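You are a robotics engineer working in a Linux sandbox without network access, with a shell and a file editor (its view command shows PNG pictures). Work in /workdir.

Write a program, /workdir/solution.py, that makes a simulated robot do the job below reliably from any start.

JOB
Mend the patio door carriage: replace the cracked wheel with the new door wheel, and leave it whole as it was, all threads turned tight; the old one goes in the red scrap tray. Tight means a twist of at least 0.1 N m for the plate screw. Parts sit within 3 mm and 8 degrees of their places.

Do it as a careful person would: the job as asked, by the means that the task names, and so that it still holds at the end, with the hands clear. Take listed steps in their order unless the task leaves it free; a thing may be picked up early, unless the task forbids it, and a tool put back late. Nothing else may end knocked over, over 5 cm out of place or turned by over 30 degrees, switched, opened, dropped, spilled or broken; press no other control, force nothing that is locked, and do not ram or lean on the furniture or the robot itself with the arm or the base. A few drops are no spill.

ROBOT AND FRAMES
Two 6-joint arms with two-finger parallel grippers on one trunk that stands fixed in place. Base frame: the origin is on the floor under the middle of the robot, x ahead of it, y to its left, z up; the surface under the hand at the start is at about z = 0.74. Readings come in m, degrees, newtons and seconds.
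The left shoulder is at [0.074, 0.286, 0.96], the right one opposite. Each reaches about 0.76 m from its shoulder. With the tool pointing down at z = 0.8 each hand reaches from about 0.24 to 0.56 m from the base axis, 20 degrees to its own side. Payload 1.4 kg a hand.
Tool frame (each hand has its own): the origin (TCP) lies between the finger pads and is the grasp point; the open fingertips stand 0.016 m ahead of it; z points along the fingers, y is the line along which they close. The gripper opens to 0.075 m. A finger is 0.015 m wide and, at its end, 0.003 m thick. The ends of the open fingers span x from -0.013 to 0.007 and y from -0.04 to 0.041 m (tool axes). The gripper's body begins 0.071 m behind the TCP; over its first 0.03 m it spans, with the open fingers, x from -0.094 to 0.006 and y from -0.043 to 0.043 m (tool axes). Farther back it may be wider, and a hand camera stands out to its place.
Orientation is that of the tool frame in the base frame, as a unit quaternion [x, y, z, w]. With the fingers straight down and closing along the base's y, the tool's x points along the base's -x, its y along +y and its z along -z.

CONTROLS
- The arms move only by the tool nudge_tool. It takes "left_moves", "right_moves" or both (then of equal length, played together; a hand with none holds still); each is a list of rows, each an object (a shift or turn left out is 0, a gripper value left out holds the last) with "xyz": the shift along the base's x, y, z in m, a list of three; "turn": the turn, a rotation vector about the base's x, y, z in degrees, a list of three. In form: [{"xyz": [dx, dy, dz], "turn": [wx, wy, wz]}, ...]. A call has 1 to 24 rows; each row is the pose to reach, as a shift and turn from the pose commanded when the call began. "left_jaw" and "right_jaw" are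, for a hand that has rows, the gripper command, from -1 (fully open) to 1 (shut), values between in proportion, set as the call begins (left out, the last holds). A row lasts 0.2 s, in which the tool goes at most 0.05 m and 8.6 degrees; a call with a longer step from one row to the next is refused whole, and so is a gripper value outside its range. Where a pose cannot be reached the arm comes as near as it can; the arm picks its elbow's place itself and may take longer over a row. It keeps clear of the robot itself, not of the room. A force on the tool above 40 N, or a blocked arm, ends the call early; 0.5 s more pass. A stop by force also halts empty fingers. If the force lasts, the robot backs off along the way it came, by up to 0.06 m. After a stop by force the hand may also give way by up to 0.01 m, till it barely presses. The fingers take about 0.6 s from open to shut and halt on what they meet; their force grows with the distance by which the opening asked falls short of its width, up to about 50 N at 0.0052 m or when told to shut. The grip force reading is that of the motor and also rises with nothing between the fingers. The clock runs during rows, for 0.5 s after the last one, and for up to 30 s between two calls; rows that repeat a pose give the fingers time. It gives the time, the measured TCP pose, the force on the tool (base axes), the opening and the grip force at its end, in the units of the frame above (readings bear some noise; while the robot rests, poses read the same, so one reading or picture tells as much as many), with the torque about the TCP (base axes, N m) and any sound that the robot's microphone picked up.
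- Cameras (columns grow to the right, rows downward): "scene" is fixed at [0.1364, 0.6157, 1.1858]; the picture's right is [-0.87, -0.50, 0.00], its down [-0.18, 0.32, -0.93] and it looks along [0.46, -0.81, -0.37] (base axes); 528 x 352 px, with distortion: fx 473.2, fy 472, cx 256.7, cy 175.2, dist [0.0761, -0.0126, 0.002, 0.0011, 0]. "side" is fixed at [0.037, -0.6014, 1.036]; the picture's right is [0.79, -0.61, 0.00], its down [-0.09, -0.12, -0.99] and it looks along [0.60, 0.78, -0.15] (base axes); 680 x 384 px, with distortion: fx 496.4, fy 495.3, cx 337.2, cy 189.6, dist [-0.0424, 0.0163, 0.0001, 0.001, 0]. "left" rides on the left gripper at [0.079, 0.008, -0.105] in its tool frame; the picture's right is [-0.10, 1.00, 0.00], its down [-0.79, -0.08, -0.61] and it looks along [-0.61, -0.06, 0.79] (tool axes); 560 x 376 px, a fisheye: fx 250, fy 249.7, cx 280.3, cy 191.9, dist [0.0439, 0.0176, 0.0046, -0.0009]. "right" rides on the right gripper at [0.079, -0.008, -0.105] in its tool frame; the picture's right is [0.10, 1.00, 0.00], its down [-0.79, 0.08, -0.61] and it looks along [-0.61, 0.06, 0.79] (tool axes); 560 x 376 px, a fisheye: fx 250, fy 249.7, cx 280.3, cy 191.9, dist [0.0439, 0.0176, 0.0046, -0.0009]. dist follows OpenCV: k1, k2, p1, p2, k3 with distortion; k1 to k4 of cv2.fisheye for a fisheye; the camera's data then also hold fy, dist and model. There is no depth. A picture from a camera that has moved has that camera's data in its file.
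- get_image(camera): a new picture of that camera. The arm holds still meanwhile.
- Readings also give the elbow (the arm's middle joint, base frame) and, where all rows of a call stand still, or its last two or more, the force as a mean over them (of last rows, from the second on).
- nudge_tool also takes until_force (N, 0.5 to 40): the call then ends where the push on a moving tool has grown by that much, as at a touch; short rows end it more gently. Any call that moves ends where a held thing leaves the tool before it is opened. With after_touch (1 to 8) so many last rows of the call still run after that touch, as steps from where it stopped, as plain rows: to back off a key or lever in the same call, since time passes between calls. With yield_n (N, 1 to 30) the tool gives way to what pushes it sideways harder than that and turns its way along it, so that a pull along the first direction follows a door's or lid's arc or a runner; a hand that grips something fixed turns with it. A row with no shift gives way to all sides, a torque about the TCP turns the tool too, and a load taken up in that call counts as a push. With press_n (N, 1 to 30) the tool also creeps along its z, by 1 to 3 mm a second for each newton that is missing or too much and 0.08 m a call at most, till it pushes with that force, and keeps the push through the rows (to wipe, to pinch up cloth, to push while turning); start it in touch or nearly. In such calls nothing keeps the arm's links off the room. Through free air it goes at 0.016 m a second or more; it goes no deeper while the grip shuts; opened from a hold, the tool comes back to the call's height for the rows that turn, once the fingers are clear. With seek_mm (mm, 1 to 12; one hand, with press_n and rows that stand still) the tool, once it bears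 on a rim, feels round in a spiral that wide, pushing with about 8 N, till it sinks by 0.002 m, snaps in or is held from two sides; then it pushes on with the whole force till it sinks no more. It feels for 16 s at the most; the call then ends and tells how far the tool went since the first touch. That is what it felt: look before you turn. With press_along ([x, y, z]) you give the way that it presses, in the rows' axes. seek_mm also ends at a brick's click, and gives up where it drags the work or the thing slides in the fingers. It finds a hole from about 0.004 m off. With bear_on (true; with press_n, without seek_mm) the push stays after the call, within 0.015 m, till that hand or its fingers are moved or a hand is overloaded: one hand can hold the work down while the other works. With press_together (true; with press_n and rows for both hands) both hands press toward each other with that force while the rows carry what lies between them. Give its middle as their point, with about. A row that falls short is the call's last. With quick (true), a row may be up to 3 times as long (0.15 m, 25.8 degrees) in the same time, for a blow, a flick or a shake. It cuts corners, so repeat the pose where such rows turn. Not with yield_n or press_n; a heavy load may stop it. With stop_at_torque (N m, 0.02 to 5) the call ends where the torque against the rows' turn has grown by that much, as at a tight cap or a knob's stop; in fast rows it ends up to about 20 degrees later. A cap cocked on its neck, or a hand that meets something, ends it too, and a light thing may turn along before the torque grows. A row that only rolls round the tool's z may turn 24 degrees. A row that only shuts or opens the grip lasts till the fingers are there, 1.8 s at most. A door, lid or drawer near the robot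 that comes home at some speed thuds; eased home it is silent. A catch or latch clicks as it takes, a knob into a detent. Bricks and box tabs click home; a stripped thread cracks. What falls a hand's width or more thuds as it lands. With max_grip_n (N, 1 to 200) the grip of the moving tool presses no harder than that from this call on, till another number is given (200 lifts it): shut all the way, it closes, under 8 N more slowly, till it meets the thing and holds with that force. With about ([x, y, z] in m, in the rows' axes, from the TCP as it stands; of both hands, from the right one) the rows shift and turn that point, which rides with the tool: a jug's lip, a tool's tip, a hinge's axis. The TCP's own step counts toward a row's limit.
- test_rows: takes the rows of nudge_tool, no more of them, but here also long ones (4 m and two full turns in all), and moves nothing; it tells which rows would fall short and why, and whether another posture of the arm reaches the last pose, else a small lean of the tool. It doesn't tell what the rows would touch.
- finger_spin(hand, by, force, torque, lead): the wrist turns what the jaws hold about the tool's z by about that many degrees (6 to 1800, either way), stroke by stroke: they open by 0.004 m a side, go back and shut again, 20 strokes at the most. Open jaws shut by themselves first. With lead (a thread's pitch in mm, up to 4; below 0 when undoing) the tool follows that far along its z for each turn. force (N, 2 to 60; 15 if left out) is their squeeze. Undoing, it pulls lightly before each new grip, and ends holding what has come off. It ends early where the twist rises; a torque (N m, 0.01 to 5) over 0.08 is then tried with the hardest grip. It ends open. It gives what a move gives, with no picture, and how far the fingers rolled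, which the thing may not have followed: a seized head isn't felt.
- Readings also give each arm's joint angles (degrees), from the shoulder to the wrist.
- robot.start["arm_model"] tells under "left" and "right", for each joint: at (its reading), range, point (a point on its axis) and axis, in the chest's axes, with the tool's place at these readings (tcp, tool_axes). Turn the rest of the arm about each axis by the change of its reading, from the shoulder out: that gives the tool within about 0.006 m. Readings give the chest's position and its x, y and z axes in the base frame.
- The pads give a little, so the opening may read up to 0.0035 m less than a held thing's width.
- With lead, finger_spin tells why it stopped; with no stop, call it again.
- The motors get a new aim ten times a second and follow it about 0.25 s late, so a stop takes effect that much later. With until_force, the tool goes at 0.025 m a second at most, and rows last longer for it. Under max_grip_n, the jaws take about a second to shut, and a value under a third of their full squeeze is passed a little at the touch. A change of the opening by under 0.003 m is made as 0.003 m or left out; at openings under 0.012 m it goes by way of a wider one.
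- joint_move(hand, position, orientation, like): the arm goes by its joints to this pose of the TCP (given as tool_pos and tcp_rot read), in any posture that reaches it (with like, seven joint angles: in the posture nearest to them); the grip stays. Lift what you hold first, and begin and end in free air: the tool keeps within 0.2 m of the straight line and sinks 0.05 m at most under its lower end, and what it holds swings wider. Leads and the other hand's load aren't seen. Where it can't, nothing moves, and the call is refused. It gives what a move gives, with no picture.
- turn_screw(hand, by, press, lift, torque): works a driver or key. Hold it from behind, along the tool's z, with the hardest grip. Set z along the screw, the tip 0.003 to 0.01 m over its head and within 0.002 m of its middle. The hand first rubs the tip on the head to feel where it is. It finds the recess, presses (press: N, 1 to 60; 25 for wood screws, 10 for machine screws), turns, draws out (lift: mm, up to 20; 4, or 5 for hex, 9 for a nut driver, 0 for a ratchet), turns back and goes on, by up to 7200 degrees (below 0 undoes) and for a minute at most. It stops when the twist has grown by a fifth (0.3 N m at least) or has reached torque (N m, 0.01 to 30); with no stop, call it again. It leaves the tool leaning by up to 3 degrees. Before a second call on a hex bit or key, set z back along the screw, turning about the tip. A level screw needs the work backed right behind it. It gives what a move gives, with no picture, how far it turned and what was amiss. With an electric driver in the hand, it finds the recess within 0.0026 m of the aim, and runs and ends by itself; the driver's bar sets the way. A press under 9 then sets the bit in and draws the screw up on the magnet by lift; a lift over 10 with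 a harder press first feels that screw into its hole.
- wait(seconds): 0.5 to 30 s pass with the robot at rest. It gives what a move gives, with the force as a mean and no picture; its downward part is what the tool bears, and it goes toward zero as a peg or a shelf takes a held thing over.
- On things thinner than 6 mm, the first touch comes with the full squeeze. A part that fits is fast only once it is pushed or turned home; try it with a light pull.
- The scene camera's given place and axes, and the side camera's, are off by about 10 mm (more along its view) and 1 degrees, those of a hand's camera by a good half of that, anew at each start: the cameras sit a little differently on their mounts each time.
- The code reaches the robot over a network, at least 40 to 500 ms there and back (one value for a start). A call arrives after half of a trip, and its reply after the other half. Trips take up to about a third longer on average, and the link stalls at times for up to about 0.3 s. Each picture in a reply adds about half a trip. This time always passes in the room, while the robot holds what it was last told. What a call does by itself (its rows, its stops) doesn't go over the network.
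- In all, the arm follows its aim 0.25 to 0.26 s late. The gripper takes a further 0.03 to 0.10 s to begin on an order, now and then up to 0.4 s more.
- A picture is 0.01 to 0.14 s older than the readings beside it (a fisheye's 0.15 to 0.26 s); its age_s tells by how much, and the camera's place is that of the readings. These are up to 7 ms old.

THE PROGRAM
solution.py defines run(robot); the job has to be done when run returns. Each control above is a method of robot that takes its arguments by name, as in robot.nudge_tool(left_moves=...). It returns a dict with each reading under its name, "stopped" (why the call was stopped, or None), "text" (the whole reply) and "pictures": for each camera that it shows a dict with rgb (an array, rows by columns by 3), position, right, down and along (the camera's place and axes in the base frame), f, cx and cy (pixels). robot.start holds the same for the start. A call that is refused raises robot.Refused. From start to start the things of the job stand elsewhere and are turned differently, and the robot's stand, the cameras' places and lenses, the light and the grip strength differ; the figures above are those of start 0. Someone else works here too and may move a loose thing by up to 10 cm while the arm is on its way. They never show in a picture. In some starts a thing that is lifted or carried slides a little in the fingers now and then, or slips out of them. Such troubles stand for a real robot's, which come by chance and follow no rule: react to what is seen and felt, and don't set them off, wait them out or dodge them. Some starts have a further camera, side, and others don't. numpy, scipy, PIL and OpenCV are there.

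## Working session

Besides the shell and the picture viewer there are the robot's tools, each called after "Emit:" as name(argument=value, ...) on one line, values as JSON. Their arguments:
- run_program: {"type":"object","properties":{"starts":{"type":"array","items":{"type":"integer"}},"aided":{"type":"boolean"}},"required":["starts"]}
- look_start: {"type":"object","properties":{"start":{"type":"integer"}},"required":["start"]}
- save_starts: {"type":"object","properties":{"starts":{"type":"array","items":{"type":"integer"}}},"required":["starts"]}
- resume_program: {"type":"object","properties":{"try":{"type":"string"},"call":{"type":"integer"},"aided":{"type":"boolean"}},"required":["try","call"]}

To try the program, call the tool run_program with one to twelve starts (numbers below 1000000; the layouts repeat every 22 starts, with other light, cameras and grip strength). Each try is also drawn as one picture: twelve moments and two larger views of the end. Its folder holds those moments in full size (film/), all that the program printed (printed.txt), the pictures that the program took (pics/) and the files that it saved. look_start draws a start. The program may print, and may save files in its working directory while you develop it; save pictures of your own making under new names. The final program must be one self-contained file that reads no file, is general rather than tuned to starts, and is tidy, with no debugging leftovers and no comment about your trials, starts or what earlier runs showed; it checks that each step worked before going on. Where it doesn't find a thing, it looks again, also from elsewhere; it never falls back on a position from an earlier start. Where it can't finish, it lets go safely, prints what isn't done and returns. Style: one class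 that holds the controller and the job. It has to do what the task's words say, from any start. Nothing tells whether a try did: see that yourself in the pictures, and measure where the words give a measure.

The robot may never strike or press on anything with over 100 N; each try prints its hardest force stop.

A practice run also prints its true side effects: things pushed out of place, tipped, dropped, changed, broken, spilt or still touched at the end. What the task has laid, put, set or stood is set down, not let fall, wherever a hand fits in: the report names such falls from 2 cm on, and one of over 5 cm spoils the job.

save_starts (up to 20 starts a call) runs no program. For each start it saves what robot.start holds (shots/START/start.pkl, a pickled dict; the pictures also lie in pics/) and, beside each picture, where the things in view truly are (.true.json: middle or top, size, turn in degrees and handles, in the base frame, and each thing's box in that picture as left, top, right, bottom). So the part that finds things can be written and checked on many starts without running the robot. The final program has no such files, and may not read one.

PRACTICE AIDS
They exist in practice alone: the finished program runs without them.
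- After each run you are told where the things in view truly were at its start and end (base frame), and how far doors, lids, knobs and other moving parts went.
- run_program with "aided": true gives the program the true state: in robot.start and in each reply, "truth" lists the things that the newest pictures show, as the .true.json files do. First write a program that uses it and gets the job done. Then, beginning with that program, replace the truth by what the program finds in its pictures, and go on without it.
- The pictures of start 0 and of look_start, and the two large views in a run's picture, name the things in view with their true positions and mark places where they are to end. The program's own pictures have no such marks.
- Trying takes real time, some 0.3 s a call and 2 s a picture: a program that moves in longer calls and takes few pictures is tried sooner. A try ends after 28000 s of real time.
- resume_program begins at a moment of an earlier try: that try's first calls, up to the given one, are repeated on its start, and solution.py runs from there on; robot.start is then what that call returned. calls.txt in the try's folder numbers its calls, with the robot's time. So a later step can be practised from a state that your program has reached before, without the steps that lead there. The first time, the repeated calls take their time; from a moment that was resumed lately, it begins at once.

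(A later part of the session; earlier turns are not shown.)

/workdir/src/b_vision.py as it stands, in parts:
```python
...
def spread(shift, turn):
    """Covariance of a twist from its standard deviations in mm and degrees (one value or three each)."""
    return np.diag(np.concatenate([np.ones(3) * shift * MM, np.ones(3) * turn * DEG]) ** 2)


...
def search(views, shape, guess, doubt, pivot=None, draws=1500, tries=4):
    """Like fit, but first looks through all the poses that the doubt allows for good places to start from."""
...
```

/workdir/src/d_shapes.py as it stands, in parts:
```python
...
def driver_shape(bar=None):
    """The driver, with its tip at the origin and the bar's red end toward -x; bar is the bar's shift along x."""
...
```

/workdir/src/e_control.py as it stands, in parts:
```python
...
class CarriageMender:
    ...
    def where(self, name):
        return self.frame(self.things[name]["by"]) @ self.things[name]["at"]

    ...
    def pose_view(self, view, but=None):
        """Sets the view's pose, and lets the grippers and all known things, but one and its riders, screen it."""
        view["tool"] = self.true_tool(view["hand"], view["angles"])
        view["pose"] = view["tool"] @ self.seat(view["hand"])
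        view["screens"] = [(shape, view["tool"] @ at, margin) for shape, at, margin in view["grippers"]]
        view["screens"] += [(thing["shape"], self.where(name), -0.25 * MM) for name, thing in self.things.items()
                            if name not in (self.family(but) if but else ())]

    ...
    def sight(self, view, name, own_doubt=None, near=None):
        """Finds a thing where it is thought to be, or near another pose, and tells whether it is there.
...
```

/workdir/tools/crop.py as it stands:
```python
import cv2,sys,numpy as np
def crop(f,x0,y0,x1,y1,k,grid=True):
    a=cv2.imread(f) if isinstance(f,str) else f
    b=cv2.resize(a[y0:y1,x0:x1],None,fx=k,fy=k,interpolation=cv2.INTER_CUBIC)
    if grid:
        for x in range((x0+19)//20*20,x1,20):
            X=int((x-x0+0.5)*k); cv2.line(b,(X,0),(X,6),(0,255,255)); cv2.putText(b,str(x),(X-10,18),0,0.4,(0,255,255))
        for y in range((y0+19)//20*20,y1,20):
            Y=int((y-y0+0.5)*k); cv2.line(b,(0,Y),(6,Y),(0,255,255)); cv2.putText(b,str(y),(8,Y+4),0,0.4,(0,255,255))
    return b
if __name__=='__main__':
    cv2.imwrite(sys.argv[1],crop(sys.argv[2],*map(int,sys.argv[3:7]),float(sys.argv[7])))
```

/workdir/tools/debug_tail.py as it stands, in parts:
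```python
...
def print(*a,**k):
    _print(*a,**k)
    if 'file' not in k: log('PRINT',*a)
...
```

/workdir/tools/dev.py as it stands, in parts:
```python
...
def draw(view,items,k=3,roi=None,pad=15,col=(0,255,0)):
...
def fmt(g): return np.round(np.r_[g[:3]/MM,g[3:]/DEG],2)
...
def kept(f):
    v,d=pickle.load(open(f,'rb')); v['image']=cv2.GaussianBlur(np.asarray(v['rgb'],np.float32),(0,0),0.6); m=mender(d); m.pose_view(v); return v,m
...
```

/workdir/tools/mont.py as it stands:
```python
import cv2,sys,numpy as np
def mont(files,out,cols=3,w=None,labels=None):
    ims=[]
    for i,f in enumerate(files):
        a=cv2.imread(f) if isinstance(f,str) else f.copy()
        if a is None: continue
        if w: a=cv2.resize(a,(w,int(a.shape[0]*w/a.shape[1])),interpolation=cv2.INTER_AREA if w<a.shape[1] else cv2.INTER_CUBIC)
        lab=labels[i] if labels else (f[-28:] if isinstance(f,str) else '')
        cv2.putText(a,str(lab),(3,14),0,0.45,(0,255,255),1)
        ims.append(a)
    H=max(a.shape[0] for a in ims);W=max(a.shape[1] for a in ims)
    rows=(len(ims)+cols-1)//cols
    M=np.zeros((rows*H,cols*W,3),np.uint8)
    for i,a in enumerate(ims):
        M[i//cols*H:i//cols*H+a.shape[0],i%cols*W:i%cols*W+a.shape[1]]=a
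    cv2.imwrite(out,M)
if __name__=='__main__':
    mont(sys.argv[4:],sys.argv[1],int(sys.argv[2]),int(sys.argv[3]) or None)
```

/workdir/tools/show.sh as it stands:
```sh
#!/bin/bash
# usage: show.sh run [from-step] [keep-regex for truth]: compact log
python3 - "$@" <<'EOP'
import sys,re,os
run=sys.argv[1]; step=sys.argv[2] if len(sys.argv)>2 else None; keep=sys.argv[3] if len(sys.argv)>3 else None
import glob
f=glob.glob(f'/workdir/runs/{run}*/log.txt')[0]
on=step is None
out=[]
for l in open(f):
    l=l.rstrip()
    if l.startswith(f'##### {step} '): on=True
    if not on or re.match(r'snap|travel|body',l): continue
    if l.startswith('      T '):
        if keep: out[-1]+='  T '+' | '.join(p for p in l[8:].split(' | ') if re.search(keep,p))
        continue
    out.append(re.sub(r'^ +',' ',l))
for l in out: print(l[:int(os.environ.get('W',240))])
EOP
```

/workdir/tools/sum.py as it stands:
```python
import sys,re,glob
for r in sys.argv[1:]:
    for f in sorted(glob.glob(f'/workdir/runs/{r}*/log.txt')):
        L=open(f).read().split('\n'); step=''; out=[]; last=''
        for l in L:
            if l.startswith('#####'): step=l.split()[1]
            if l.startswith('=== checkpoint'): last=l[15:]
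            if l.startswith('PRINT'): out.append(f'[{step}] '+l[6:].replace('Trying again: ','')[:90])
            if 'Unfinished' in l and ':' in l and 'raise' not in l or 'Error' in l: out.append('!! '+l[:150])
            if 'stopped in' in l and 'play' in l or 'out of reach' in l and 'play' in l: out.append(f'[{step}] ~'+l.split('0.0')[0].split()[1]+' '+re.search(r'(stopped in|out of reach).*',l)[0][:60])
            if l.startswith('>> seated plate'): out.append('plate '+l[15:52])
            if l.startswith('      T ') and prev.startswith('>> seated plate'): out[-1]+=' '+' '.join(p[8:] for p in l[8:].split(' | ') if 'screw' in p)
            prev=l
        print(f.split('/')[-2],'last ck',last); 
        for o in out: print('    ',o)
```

```bash
cd /workdir; W=150 tools/show.sh 026_start2 2 'shaft|screw' | sed -n 1,32p | cut -c1-150; echo; grep -A1 -E "^>> (over the screw|down|set in|running|eased|drawn|off the screw)" runs/026_start2/log.txt | grep -v '^--' | python3 -c "
import sys,re
L=sys.stdin.read().split('\n')
for a,b in zip(L[::2],L[1::2]):
    print(a[:120].split('@')[0][:62].ljust(62),re.search(r'@(\[.*?\])',a)[1],' '.join(p[8:] for p in b[8:].split(' | ') if re.search('shaft|screw',p)), 'click' if 'click' in a else '')
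" | sed -n 1,70p
```

```text
##### 2 turn the first screw
 play 45 right 20 [-0.4, 0.5, -0.9, 0.0, 0.1, 0.2] [-0.5, 0.1, -2.6] 0.0418
sight right stand 0.78 561 [-2.2, -0.6, -1.2, -0.1, 0.3, 0.1] 0.8
refine driver 0.76 68 [0.0, 0.0, -0.6, 0.3, -0.4, -0.0] 1
 play 47 right 16 [0.1, -0.6, -0.5, 0.0, 0.1, -0.0] [0.6, -0.4, -4.2] 0.0418
sight right stand 0.78 378 [-0.6, -0.2, 0.3, -0.0, 0.2, -0.1] 1.0
refine driver 0.7 62 [0.0, -0.0, -0.3, 0.2, -0.3, -0.0] 1
 align [ 0.9 -0.   8.2]
 play 49 right 13 [1.1, 0.2, 1.6, 0.1, -0.2, -0.1] [0.0, -1.1, -3.3] 0.0418
 align [1.6 0.5 1.5]
 play 50 right 13 [0.2, -0.6, -1.6, -0.0, 0.1, -0.0] [0.8, 0.0, -2.6] 0.0418
 align [-0.2 -0.6 -1.6]
 play 51 right 13 [0.4, 0.5, -0.4, 0.1, -0.2, -0.1] [0.5, 0.7, -3.2] 0.0418
 align [ 0.8  0.7 -0.5]
 play 52 right 13 [0.3, 0.4, 0.6, 0.1, -0.1, 0.1] [0.4, 1.0, -3.4] 0.0418
 align [0.4 0.6 0.5]
>> over the screw  driver@[0.4, -93.4, 54.3]  T e screw [0, 94, 42] 0 | e screw [0, -94, 42] 0 | r shaft [1, -93, 55] -0.0
 play 53 right 5 [-0.2, -0.1, 1.7, 0.1, -0.1, 0.1] [1.4, -0.4, -1.3] 0.0418
>> down  driver@[0.0, -93.8, 48.5]  T e screw [0, 94, 42] 0 | e screw [0, -94, 42] 0 | r shaft [1, -93, 49] -0.0
 play 54 right 2 [-1.1, -0.4, -0.1, -0.0, 0.1, 0.1] [0.1, -0.2, -1.6] 0.0418
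>> set in  driver@[-1.5, -94.4, 47.2]  T e screw [0, 94, 42] 0 | e screw [0, -94, 42] 0 | r shaft [-1, -94, 48] -0.0
 play 55 right 5 [-0.4, 0.5, -2.4, 0.0, 0.1, -0.1] [-0.3, 0.0, 11.1] 0.0418
>> running [0.02, 0.0, -0.03] [-0.3, 0.0, 11.1]  driver@[-0.7, -93.2, 46.7]  T e screw [0, 94, 42] 0 | e screw [0, -94, 42] 0 | r shaft [0, -94, 48] 1
>> running [-0.05, 0.1, -0.04] [-1.5, 0.3, 12.0]  driver@[-0.1, -93.1, 49.5]  T e screw [0, 94, 42] 0 | e screw [0, -94, 45] 0 | r shaft [0, -94, 51] 
>> running [0.03, -0.06, 0.01] [-0.8, -0.2, 9.9]  driver@[-0.8, -93.4, 49.2]  T e screw [0, 94, 42] 0 | e screw [0, -94, 46] 0 | r shaft [0, -94, 51] 
>> running [0.06, -0.05, -0.03] [0.4, -0.2, 10.2]  driver@[-0.8, -93.4, 49.2]  T e screw [0, 94, 42] 0 | e screw [-1, -94, 46] 0 | r shaft [0, -94, 51
>> running [0.06, -0.07, 0.0] [-0.6, 0.1, 10.6]  driver@[-0.8, -93.4, 49.2]  T e screw [0, 94, 42] 0 | e screw [0, -94, 46] 0 | r shaft [0, -94, 51] 4
>> running [0.01, -0.05, -0.01] [-0.5, 0.7, 10.2]  driver@[-0.8, -93.3, 49.2]  T e screw [0, 94, 42] 0 | e screw [-1, -94, 46] 0 | r shaft [0, -94, 51
 play 62 right 5 [-0.5, -0.6, -0.3, 0.1, 0.2, -0.2] [0.0, -0.2, -0.8] 0.0418
>> eased [-1.  -0.3  2.7] 2.5 False True -0.01  driver@[-1.0, -94.3, 50.0]  T e screw [0, 94, 42] 0 | e screw [0, -94, 46] 0 | r shaft [0, -94, 51] 65
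 play 63 right 2 [-0.7, -0.3, -0.1, 0.1, 0.2, -0.1] [-1.0, -0.6, -2.5] 0.0418
 play 64 right 6 [-0.7, -0.1, -2.7, -0.0, 0.4, 0.0] [0.8, 0.7, -2.0] 0.0418

>> over the screw  driver                                      [0.4, -93.4, 54.3] [0, 94, 42] 0 [0, -94, 42] 0 [1, -93, 55] -0.0 
>> down  driver                                                [0.0, -93.8, 48.5] [0, 94, 42] 0 [0, -94, 42] 0 [1, -93, 49] -0.0 
>> set in  driver                                              [-1.5, -94.4, 47.2] [0, 94, 42] 0 [0, -94, 42] 0 [-1, -94, 48] -0.0 
>> running [0.02, 0.0, -0.03] [-0.3, 0.0, 11.1]  driver        [-0.7, -93.2, 46.7] [0, 94, 42] 0 [0, -94, 42] 0 [0, -94, 48] 191.9 
>> running [-0.05, 0.1, -0.04] [-1.5, 0.3, 12.0]  driver       [-0.1, -93.1, 49.5] [0, 94, 42] 0 [0, -94, 45] 0 [0, -94, 51] 1312.7 
>> running [0.03, -0.06, 0.01] [-0.8, -0.2, 9.9]  driver       [-0.8, -93.4, 49.2] [0, 94, 42] 0 [0, -94, 46] 0 [0, -94, 51] 2098.6 
>> running [0.06, -0.05, -0.03] [0.4, -0.2, 10.2]  driver      [-0.8, -93.4, 49.2] [0, 94, 42] 0 [-1, -94, 46] 0 [0, -94, 51] 3038.8 
>> running [0.06, -0.07, 0.0] [-0.6, 0.1, 10.6]  driver        [-0.8, -93.4, 49.2] [0, 94, 42] 0 [0, -94, 46] 0 [0, -94, 51] 4005.3 
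>> running [0.01, -0.05, -0.01] [-0.5, 0.7, 10.2]  driver      [-0.8, -93.3, 49.2] [0, 94, 42] 0 [-1, -94, 46] 0 [0, -94, 51] 4964.1 
>> eased [-1.  -0.3  2.7] 2.5 False True -0.01  driver         [-1.0, -94.3, 50.0] [0, 94, 42] 0 [0, -94, 46] 0 [0, -94, 51] 6561.6 
>> drawn 0 [0.0, 0.02, 0.0] [0.8, 0.7, -2.0]  driver           [-1.8, -94.1, 55.5] [0, 94, 42] 0 [-1, -94, 46] 0 [-1, -94, 56] 6561.6 
>> off the screw  driver                                       [-0.4, -93.7, 75.4] [0, 94, 42] 0 [-1, -94, 46] 0 [1, -93, 76] 6561.6 
>> over the screw  driver                                      [0.6, 94.2, 54.5] [0, 94, 42] 0 [-1, -94, 46] 0 [0, 94, 56] 6561.6 
>> down  driver                                                [1.3, 94.5, 46.8] [0, 94, 42] 0 [-1, -94, 46] 0 [0, 94, 48] 6561.6 
>> set in  driver                                              [0.9, 95.3, 46.8] [0, 94, 42] 0 [-1, -94, 46] 0 [0, 94, 48] 6561.6 
>> running [-0.01, -0.01, 0.01] [0.5, 0.1, 10.3]  driver       [0.7, 96.3, 45.2] [0, 94, 42] 0 [-1, -94, 46] 0 [0, 94, 47] 6732.3 
>> running [-0.02, 0.08, -0.05] [-0.5, -0.3, 11.6]  driver     [1.0, 95.7, 48.0] [0, 94, 45] 0 [-1, -94, 46] 0 [0, 94, 50] 7857.9 
>> running [0.02, -0.01, -0.05] [0.2, -0.7, 11.1]  driver      [0.7, 95.5, 48.9] [0, 94, 46] 0 [-1, -94, 46] 0 [0, 94, 50] 8961.3 
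>> running [0.05, -0.01, -0.03] [-1.7, -1.2, 11.2]  driver     [0.6, 95.4, 48.9] [0, 94, 46] 0 [-1, -94, 46] 0 [0, 94, 50] 10026.7 
>> running [0.04, -0.07, -0.05] [0.6, 0.6, 9.2]  driver        [0.8, 95.6, 48.9] [0, 94, 46] 0 [-1, -94, 46] 0 [0, 94, 50] 11000.1 
>> running [0.06, -0.07, -0.03] [-1.0, -0.3, 10.2]  driver     [0.6, 95.4, 48.9] [0, 94, 46] 0 [-1, -94, 46] 0 [0, 94, 50] 11951.0 
>> eased [0.1 1.  2.3] 3.6 False True -0.03  driver            [0.1, 95.0, 49.6] [-1, 94, 46] 0 [-1, -94, 46] 0 [-1, 94, 51] 13575.1 
>> drawn 0 [-0.01, -0.02, -0.01] [1.8, 0.0, -3.1]  driver      [0.3, 94.5, 56.7] [-1, 94, 46] 0 [-1, -94, 46] 0 [-1, 94, 57] 13575.1 
>> off the screw  driver                                       [-16.0, 79.2, 62.6] [-1, 94, 46] 0 [-1, -94, 46] 0 [-19, 77, 63] 13575.1 
>> over the screw  driver                                      [0.1, -94.0, 57.0] [0, 94, 46] 0 [0, -94, 46] 0 [-1, -95, 58] 13575.1 
>> down  driver                                                [0.1, -94.1, 52.0] [0, 94, 46] 0 [0, -94, 46] 0 [-1, -95, 53] 13575.1 
>> set in  driver                                              [0.1, -94.1, 51.7] [0, 94, 46] 0 [0, -94, 46] 0 [-1, -95, 53] 13575.1 
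>> running [0.05, -0.17, 0.0] [-0.3, -1.1, 8.7]  driver        [-0.0, -93.1, 47.4] [0, 94, 46] 0 [0, -94, 45] 0 [0, -94, 50] 13293.2 
>> running [0.15, -0.26, 0.02] [1.0, 1.2, 6.9]  driver         [-0.5, -92.8, 46.1] [0, 94, 46] 0 [0, -94, 43] 0 [-1, -94, 48] 12743.7 
>> running [0.11, -0.31, 0.01] [1.8, 0.6, 6.5]  driver         [-0.5, -93.0, 45.0] [0, 94, 46] 0 [0, -94, 42] 0 [0, -94, 47] 12288.3 
>> running [0.05, -0.34, 0.23] [1.7, 0.0, 7.4]  driver         [-0.5, -93.4, 44.6] [0, 94, 46] 0 [0, -94, 42] 0 [0, -94, 46] 12044.4 click
>> eased [ 0.6  0.9 -1.8] -2.8 True False 0.24  driver         [0.6, -93.1, 45.5] [0, 94, 46] 0 [0, -94, 42] 0 [0, -94, 47] 12044.4 
>> drawn 4 [-0.03, 0.03, -0.04] [1.7, 0.9, -3.0]  driver       [-0.3, -93.8, 51.4] [0, 94, 46] 0 [0, -94, 42] 0 [-1, -95, 53] 12044.4 
>> off the screw  driver                                       [-0.2, -96.0, 69.9] [0, 94, 46] 0 [0, -94, 42] 0 [0, -98, 71] 12044.4 
>> over the screw  driver                                      [-0.1, 94.2, 56.7] [0, 94, 46] 0 [0, -94, 42] 0 [0, 93, 58] 12044.4 
>> down  driver                                                [1.3, 94.7, 50.3] [0, 94, 46] 0 [0, -94, 42] 0 [0, 94, 52] 12044.4 
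>> set in  driver                                              [1.5, 95.4, 50.9] [0, 94, 46] 0 [0, -94, 42] 0 [0, 94, 52] 12044.4 
>> running [0.09, -0.09, 0.01] [0.5, 0.9, 9.3]  driver         [0.8, 96.0, 48.7] [0, 94, 45] 0 [0, -94, 42] 0 [0, 94, 51] 11747.1 
>> running [0.15, -0.13, -0.02] [-0.6, 0.7, 7.3]  driver       [-0.2, 95.6, 46.4] [0, 94, 43] 0 [0, -94, 42] 0 [0, 94, 48] 11206.1 
>> running [0.11, -0.1, 0.04] [-0.3, 0.4, 7.9]  driver         [-0.3, 95.2, 44.7] [0, 94, 42] 0 [0, -94, 42] 0 [0, 94, 47] 10594.0 
>> running [-0.04, 0.02, 0.16] [-1.0, -0.1, 10.9]  driver      [-0.1, 95.4, 44.7] [0, 94, 42] 0 [0, -94, 42] 0 [0, 94, 46] 10502.3 click
>> eased [ 0.7  1.2 -2.3] -4.0 True False 0.14  driver         [0.7, 95.2, 45.0] [0, 94, 42] 0 [0, -94, 42] 0 [0, 94, 47] 10502.3 
>> drawn 4 [0.02, -0.02, 0.02] [-0.4, -0.3, -2.8]  driver      [-0.6, 92.8, 52.1] [0, 94, 42] 0 [0, -94, 42] 0 [-1, 91, 53] 10502.3 
>> off the screw  driver                                       [2.8, 94.7, 78.2] [0, 94, 42] 0 [0, -94, 42] 0 [4, 92, 80] 10502.3 
```

```bash
cd /workdir; W=210 tools/show.sh 026_start3 8 'wheel' | sed -n 1,75p | grep -v -E "align|^ play .* 1[0-9] .*\] 0.0(59|58|6)" | cut -c1-200
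```

```text
##### 8 fit the new wheel
plan new wheel ('right', 0.5585053606381855)
 play 165 left 21 [2.9, -0.1, 0.6, 0.4, -0.4, -0.2] [0.3, -0.4, -0.2] 0.0566
 play 166 right 3 [0.5, 1.0, 0.3, 0.0, -0.4, -0.1] [0.4, -0.2, 0.1] 0.0592  {'max_grip_n': 200, 'right_jaw': -0.5733333333333333}
 play 167 right 24 [0.0, 0.4, 0.7, -0.2, -0.1, -0.2] [-2.5, -1.7, 0.7] 0.0592
 play 168 right 8 [1.0, 0.1, 2.2, 0.1, -0.3, -0.1] [-1.6, -0.2, 0.1] 0.0592
sight right stand 0.78 154 [-0.3, 0.1, 0.4, 0.1, 0.1, -0.0] 0.7
sight right new wheel 0.78 58 [-2.0, -0.7, 0.3, 0.1, -0.1, -0.0] 0.6
sight right stand 0.73 160 [0.1, -0.1, 0.4, 0.0, 0.2, 0.1] 2.0
sight right new wheel 0.71 52 [-0.5, -0.3, 0.3, 0.1, -0.1, -0.0] 0.6
 play 175 right 6 [1.8, 1.5, 5.4, 0.2, -0.4, 0.0] [2.8, 2.6, -0.4] 0.0592
 sink [-1.7, -1.6, -5.4, -0.2, 0.4, -0.0]
 play 176 right 2 [1.7, 1.3, 5.7, 0.3, -0.6, -0.0] [0.7, 0.3, -0.4] 0.0592
 sink [-0.4, -0.2, -2.0, -0.1, 0.3, 0.0]
 play 177 right 2 [1.9, 1.7, 5.4, 0.3, -0.8, -0.0] [0.9, 0.5, 0.4] 0.0592
 sink [-0.3, -0.4, -0.3, -0.1, 0.2, 0.0]
>> at the new wheel [0.3, 0.4, 0.3, 0.1, -0.2, -0.0]  T r wheel [92, 100, 8] 0 | r wheel [-6, -40, 24] 0 | d wheel [20, 237, 12] 0
 play 178 right 7 [1.9, 1.5, 5.3, 0.3, -0.8, 0.0] [0.0, 0.1, 0.6] 0.0415  {'max_grip_n': 25, 'right_jaw': 1.0}
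 play 179 right 8 [-2.2, -0.9, -8.4, -0.6, 0.8, 0.1] [1.1, -0.6, -1.9] 0.0415
>> lifted new wheel [-2.1, -1.0, -8.4, -0.6, 0.8, 0.1]  new wheel@[88.9, 97.9, 16.3]  T r wheel [89, 99, 24] 1 | r wheel [-6, -40, 24] 0 | d wheel [20, 237, 12] 0
sight right stand 0.67 160 [0.2, -0.0, 0.4, -0.0, 0.1, 0.0] 1.8
refine new wheel 0.6 35 [-0.6, -0.5, -0.2, 0.5, -0.8, -0.0] 5
 play 181 right 24 [219.0, -81.7, 18.2, -0.3, 0.1, -22.8] [-3.9, -2.5, -0.1] 0.0053 stopped in row 4 (right hand): the held thing left the tool; the commanded pose is now the measured one  stopped in 
 play 182 right 3 [0.7, -0.3, 0.7, 0.3, -0.1, -0.0] [-0.8, -0.3, 0.2] 0.0571  {'max_grip_n': 200, 'right_jaw': -0.52}
PRINT Trying again: the new wheel slipped out of the fingers.
 play 183 right 8 [-0.6, -0.3, -5.8, -0.1, 0.1, 0.1] [0.7, -0.4, -0.2] 0.0571
 play 184 right 17 [1.4, 1.7, 0.1, 0.3, -0.4, 0.4] [2.6, 0.2, 1.3] 0.0571
sight right stand 0.84 655 [0.5, -0.1, 0.0, -0.0, -0.0, 0.0] 0.2
spot new wheel 0.86 65 0.64 [ 0.5685 -0.0045  0.7404] 0
spot new wheel 0.35 12 0.08 [ 0.3558 -0.0266  0.7399] 0
spot new wheel 0.31 15 0.07 [0.6952 0.0288 0.7405] 0
plan new wheel ('right', 0.5585053606381855)
 play 186 right 3 [1.3, 1.6, -0.1, 0.3, -0.4, 0.1] [-0.3, 0.0, 1.0] 0.0602  {'max_grip_n': 200, 'right_jaw': -0.5733333333333333}
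 play 187 right 24 [0.6, 0.9, 2.8, 0.2, -0.3, -0.1] [0.7, 0.7, -0.9] 0.0602
 play 188 right 2 [0.9, 0.6, 2.9, 0.2, -0.3, 0.0] [-0.2, 0.1, -0.4] 0.0602
sight right stand 0.81 161 [-0.5, 0.2, 0.3, 0.0, 0.2, 0.0] 0.8
sight right new wheel 0.77 57 [-0.3, -0.2, 0.3, 0.1, -0.1, -0.0] 0.4
sight right stand 0.7 174 [-0.1, 0.3, 0.3, -0.1, 0.1, 0.0] 1.6
sight right new wheel 0.69 51 [-0.6, -0.2, 0.3, 0.1, -0.1, -0.0] 0.5
 play 192 right 6 [1.8, -1.1, 4.1, 0.2, -0.3, -0.0] [2.6, 1.4, -1.1] 0.0602
 sink [-1.8, 1.0, -4.1, -0.2, 0.3, 0.0]
 play 193 right 2 [1.3, -0.7, 3.9, 0.2, -0.3, 0.0] [-4.2, -2.9, 0.0] 0.0602
 sink [-0.1, -0.1, -1.1, -0.1, 0.1, -0.1]
 play 194 right 2 [1.4, -0.3, 5.1, 0.3, -0.3, 0.1] [0.5, -0.8, 0.1] 0.0602
 sink [-0.1, -0.4, -1.5, -0.1, 0.1, -0.1]
>> at the new wheel [0.1, 0.4, 1.5, 0.1, -0.1, 0.1]  T r wheel [88, 96, 8] 0 | r wheel [-6, -40, 24] 0 | d wheel [20, 237, 12] 0
 play 195 right 7 [1.0, -0.3, 2.3, 0.3, -0.3, -0.0] [1.4, 0.3, 0.5] 0.0415  {'max_grip_n': 25, 'right_jaw': 1.0}
 play 196 right 7 [-2.8, -1.6, -7.4, -0.3, 0.8, -0.1] [-0.3, 0.2, -0.7] 0.0415
>> lifted new wheel [-2.7, -1.8, -7.4, -0.4, 0.7, -0.1]  new wheel@[84.9, 94.2, 18.8]  T r wheel [85, 95, 26] 1 | r wheel [-6, -40, 24] 0 | d wheel [20, 237, 12] 0
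sight right stand 0.67 175 [-0.1, 0.2, 0.4, -0.1, 0.1, -0.0] 2.1
refine new wheel 0.68 40 [-2.4, -1.9, 0.8, 0.5, -0.8, -0.0] 5
 play 198 right 24 [-0.9, -1.7, -0.3, -0.3, 0.2, -0.1] [0.0, -1.3, -0.6] 0.0415
 play 199 right 1 [-0.9, -1.6, -0.3, -0.3, 0.2, -0.1] [0.4, -0.3, -0.9] 0.0415
sight right stand 0.7 178 [-0.4, 0.4, 0.1, 0.1, -0.1, 0.0] 0.6
refine new wheel 0.56 33 [0.0, -0.0, 0.1, 0.1, -0.1, 0.0] 5
 play 201 right 13 [0.0, -0.3, -0.0, -0.1, 0.1, 0.1] [0.1, -0.6, -0.3] 0.0415
 play 202 right 7 [0.8, 1.5, 3.5, 0.2, -0.1, 0.1] [-0.1, 1.0, -0.8] 0.0415
 sink [-0.8, -1.5, -3.5, -0.2, 0.1, -0.1]
 play 203 right 2 [1.1, 2.1, 3.6, 0.4, -0.3, 0.2] [0.5, 0.2, 0.5] 0.0415
 sink [-0.5, -1.1, -1.1, -0.3, 0.2, -0.1]
 play 204 right 2 [1.3, 3.0, 4.4, 0.6, -0.4, 0.2] [0.7, -0.1, 1.3] 0.0415
 sink [-0.3, -1.3, -1.1, -0.3, 0.2, -0.1]
 play 205 right 2 [0.5, 1.2, 2.9, 0.3, -0.2, 0.1] [-1.2, -1.9, 0.5] 0.0415
```

```bash
cd /workdir; python3 tools/sum.py 026; cat runs/026_start3/calls.txt | sed -n 1,5p; ls runs/026_start3 | head -30
```

```text
026_start1 last ck 12 call 235 clock 523.3 cpu 37
     [1] ~35 stopped in row 1 (left hand): the held thing left the tool; 
     plate  [-0.3, 0.0, 0.6, -0.1, -0.2, 0.1]   [0, 94, 46] 0 [0, -94, 46] 0
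     [12] the left hand can't make out the driver.
     [12] the left hand can't make out the driver.
     [12] the left hand can't make out the driver.
     [12] the left hand can't make out the driver.
     [12] the left hand can't make out the driver.
     [12] Traceback (most recent call last):
     !! <run_path>.Unfinished: the left hand can't make out the driver
026_start2 last ck 16 call 322 clock 829.2 cpu 39
     [1] ~38 stopped in row 1 (left hand): the held thing left the tool; 
     plate  [-0.0, 0.0, 0.2, -0.0, -0.3, -0.0]   [5, 97, 47] 0 [0, -94, 46] 0
     [12] ~269 stopped in row 1 (left hand): the held thing left the tool; 
026_start3 last ck 11 call 300 clock 716.4 cpu 39
     [8] ~181 stopped in row 4 (right hand): the held thing left the tool;
     [8] the new wheel slipped out of the fingers.
     [8] ~221 stopped in row 5 (right hand): the held thing left the tool;
     [8] the new wheel slipped out of the fingers.
     plate  [-0.5, -0.2, 0.9, -0.3, -0.1, -0.2]  [0, 94, 46] 0 [0, -94, 46] 0
     [11] the driver can't be made out.
     [11] the driver can't be made out.
     [11] the driver can't be made out.
     [11] the driver can't be made out.
     [11] the driver can't be made out.
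     [11] Traceback (most recent call last):
     !! <run_path>.Unfinished: the driver can't be made out
026_start4 last ck 02 call 41 clock 123.5 cpu 18
     [1] ~35 stopped in row 1 (left hand): the held thing left the tool; 
     [2] the screw didn't go all the way.
     [2] the bit missed the recess.
     [2] the bit missed the recess.
     [2] ~85 stopped in row 4 (right hand): the force on the tool passed 
     [2] the arm stopped early: stopped in row 4 (right hand): the force on the tool passed its lim
     [2] the bit missed the recess.
     [2] Traceback (most recent call last):
     !! <run_path>.Unfinished: the bit missed the recess
026_start5 last ck 02 call 46 clock 125.7 cpu 22
     [2] the screw didn't go all the way.
     [2] the screw didn't go all the way.
     [2] the screw didn't go all the way.
     [2] the screw didn't go all the way.
     [2] the screw didn't go all the way.
     [2] Traceback (most recent call last):
     !! <run_path>.Unfinished: the screw didn't go all the way
026_start6 last ck 02 call 50 clock 134.4 cpu 24
     [2] the bit missed the recess.
     [2] the screw didn't go all the way.
     [2] the bit missed the recess.
     [2] the screw didn't go all the way.
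     [2] the screw didn't go all the way.
     [2] Traceback (most recent call last):
     !! <run_path>.Unfinished: the screw didn't go all the way
1 3.6 s nudge_tool
2 6.5 s nudge_tool
3 6.9 s get_image
4 11.5 s nudge_tool
5 11.9 s get_image
calls.txt
ck_00.pkl
ck_01.pkl
ck_02.pkl
ck_03.pkl
ck_04.pkl
ck_05.pkl
ck_06.pkl
ck_07.pkl
ck_08.pkl
ck_09.pkl
ck_10.pkl
ck_11.pkl
film
film.png
log.txt
pics
printed.txt
solution.py
v_100.pkl
v_11.pkl
v_111.pkl
v_113.pkl
v_120.pkl
v_123.pkl
v_125.pkl
v_131.pkl
v_134.pkl
v_14.pkl
v_140.pkl
```

```bash
cd /workdir; grep -A12 "##### 12" runs/026_start1/log.txt | cut -c1-150; grep -B1 "sight left driver" runs/026_start*/log.txt | grep -v '^--' | cut -c1-120 | paste - - | awk '{print $1,$3,$7,$8,$9,$10,$11,$12,$13,$14,$15}'
```

```text
##### 12 set the driver's bar
travel right [ 0.4241 -0.0319  1.0298] lift 0 least 56
      play 236 right 24 [-1.2, 0.3, -1.1, -0.5, 0.3, -0.1] [0.9, 0.8, -3.3] 0.0418   
      play 237 right 4 [-0.7, 0.1, -1.9, -0.2, 0.2, -0.1] [0.6, 0.2, -1.5] 0.0418   
snap right v_238
refine driver 0.75 63 [-2.8, -0.1, -1.0, 0.9, -2.2, -1.3] 5
      play 239 left 3 [1.7, -0.7, 1.4, 0.1, -0.4, -0.0] [0.4, 0.6, -0.6] 0.0745  {'max_grip_n': 200, 'left_jaw': -1.0} 
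      play 240 left 17 [2.9, 2.4, 3.6, 0.2, -0.7, 0.8] [0.4, 0.2, 0.9] 0.0745   
      play 241 left 15 [0.5, 0.0, 1.2, -0.1, -0.2, 0.2] [-0.4, 0.7, -0.5] 0.0745   
snap left v_242
sight left driver 0.41 45 [-5.7, -1.5, -0.7, -0.5, 1.8, 0.1] 27.5
      play 243 left 4 [0.3, -1.0, 2.6, -0.3, 0.0, 0.0] [0.9, 0.5, 0.6] 0.0745   
travel left [0.29 0.34 1.03] lift 0 least 104
runs/026_start1/log.txt-snap v_32 0.6 72 [2.9, 0.3, -0.3, 0.0, -1.0, -0.2] 4.2
runs/026_start1/log.txt-snap v_39 0.6 71 [0.6, 0.0, 0.4, -0.0, -0.4, -0.1] 3.3
runs/026_start1/log.txt-snap v_242 0.41 45 [-5.7, -1.5, -0.7, -0.5, 1.8, 0.1] 27.5
runs/026_start1/log.txt-snap v_250 0.38 42 [-3.7, -1.3, -0.5, -0.2, 0.9, -0.0] 8.7
runs/026_start1/log.txt-snap v_258 0.35 39 [-3.9, -1.4, -0.8, -0.2, 0.8, -0.1] 8.8
runs/026_start1/log.txt-snap v_266 0.35 38 [-3.7, -1.3, -0.6, -0.3, 0.9, -0.0] 9.1
runs/026_start1/log.txt-snap v_274 0.31 35 [-0.7, -0.5, -0.5, 0.0, 0.0, -0.0] 1.0
runs/026_start2/log.txt-snap v_35 0.53 66 [4.9, 0.8, 0.1, -0.1, -2.0, 0.3] 12.2
runs/026_start2/log.txt-snap v_42 0.59 72 [2.2, 0.2, 0.3, -0.1, -1.6, 0.1] 15.5
runs/026_start2/log.txt-snap v_258 0.65 73 [-1.4, -0.9, -0.1, 0.2, -0.3, -0.2] 3.3
runs/026_start2/log.txt-snap v_266 0.62 70 [-0.1, -0.6, 0.3, 0.0, -0.1, -0.1] 3.1
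runs/026_start2/log.txt-snap v_273 0.57 65 [0.3, -0.3, 0.3, 0.1, -0.2, -0.0] 1.0
runs/026_start3/log.txt-snap v_33 0.63 78 [2.4, 0.8, -0.1, 0.1, -1.0, -0.1] 3.0
runs/026_start3/log.txt-snap v_40 0.6 73 [0.7, 0.0, -0.1, 0.0, -0.4, -0.0] 2.8
runs/026_start4/log.txt-snap v_32 0.5 60 [-2.7, -2.2, 1.9, -0.1, 0.6, 0.2] 2.6
runs/026_start4/log.txt-snap v_39 0.49 60 [-0.1, -1.1, 1.5, -0.2, 0.4, 0.1] 3.3
runs/026_start5/log.txt-snap v_37 0.62 74 [-2.5, -1.0, -0.6, 0.1, 1.1, 0.1] 5.2
runs/026_start5/log.txt-snap v_44 0.66 79 [1.0, 0.2, -0.3, -0.0, -0.1, 0.1] 7.2
runs/026_start6/log.txt-snap v_41 0.52 63 [4.4, 0.1, 0.6, -0.1, -1.2, 0.2] 6.0
runs/026_start6/log.txt-snap v_48 0.53 65 [1.9, -0.1, -0.0, -0.0, -0.8, -0.1] 5.7
```

```bash
cd /workdir; cat > /tmp/a.py <<'EOP'
exec(open('/workdir/tools/dev.py').read())
ims=[]
for f in ('026_start1/v_32','026_start1/v_242','026_start4/v_32','026_start6/v_48'):
    v,m=kept(f'runs/{f}.pkl'); 
    m.sight(v,'driver')
    for bar in (None,-0.005,0.005):
        m.pose_view(v,'driver')
        r=search([v],driver_shape(bar),m.where('driver'),spread(3,2),m.where('driver')[:3,3]+(0,0,.11)); print(f,bar,round(r['share'],2),int(r['count']),fmt(r['step']))
    ims.append(draw(v,[(driver_shape(),r['at'])],k=1.5,roi=(20,0,540,376)))
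cv2.imwrite('view/a.png',np.vstack([np.hstack(ims[:2]),np.hstack(ims[2:])]))
EOP
python3 /tmp/a.py
```

```text
sight left driver 0.63 105 [ 2.66  0.4  -0.27  0.02 -0.91 -0.2 ] 3.5
026_start1/v_32 None 0.63 105 [ 0.41 -0.07 -0.02  0.08 -0.26 -0.77]
026_start1/v_32 -0.005 0.66 135 [ 0.33  0.59 -0.1  -0.18 -0.31 -0.72]
026_start1/v_32 0.005 0.59 118 [ 0.29 -0.21  0.01 -0.05 -0.34 -0.59]
sight left driver 0.43 66 [-4.64 -1.43 -0.55 -0.35  1.25  0.02] 15.1
026_start1/v_242 None 0.7 106 [-0.41 -0.11 -0.45 -0.92  1.03  0.42]
026_start1/v_242 -0.005 0.64 115 [-0.17 -0.08 -0.55 -1.33  0.97  0.06]
026_start1/v_242 0.005 0.69 127 [-0.64  0.14 -0.45 -1.05  0.91  0.6 ]
sight left driver 0.6 105 [-2.55 -4.06  2.35 -0.35  0.61  0.3 ] 4.3
026_start4/v_32 None 0.62 108 [-0.02 -2.16 -0.27 -1.11 -0.    0.42]
026_start4/v_32 -0.005 0.63 133 [-0.11 -2.14 -0.31 -1.25 -0.05  0.58]
026_start4/v_32 0.005 0.56 117 [-0.06 -2.24 -0.15 -1.   -0.01  0.45]
sight left driver 0.55 96 [ 1.9  -0.15  0.   -0.03 -0.79 -0.01] 5.4
026_start6/v_48 None 0.56 99 [ 0.35  0.06 -0.1   0.   -0.71 -0.3 ]
026_start6/v_48 -0.005 0.52 110 [ 0.3  -0.   -0.07 -0.02 -0.76 -0.21]
026_start6/v_48 0.005 0.61 128 [ 0.11  0.83 -0.08  0.17 -0.82 -0.08]
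```

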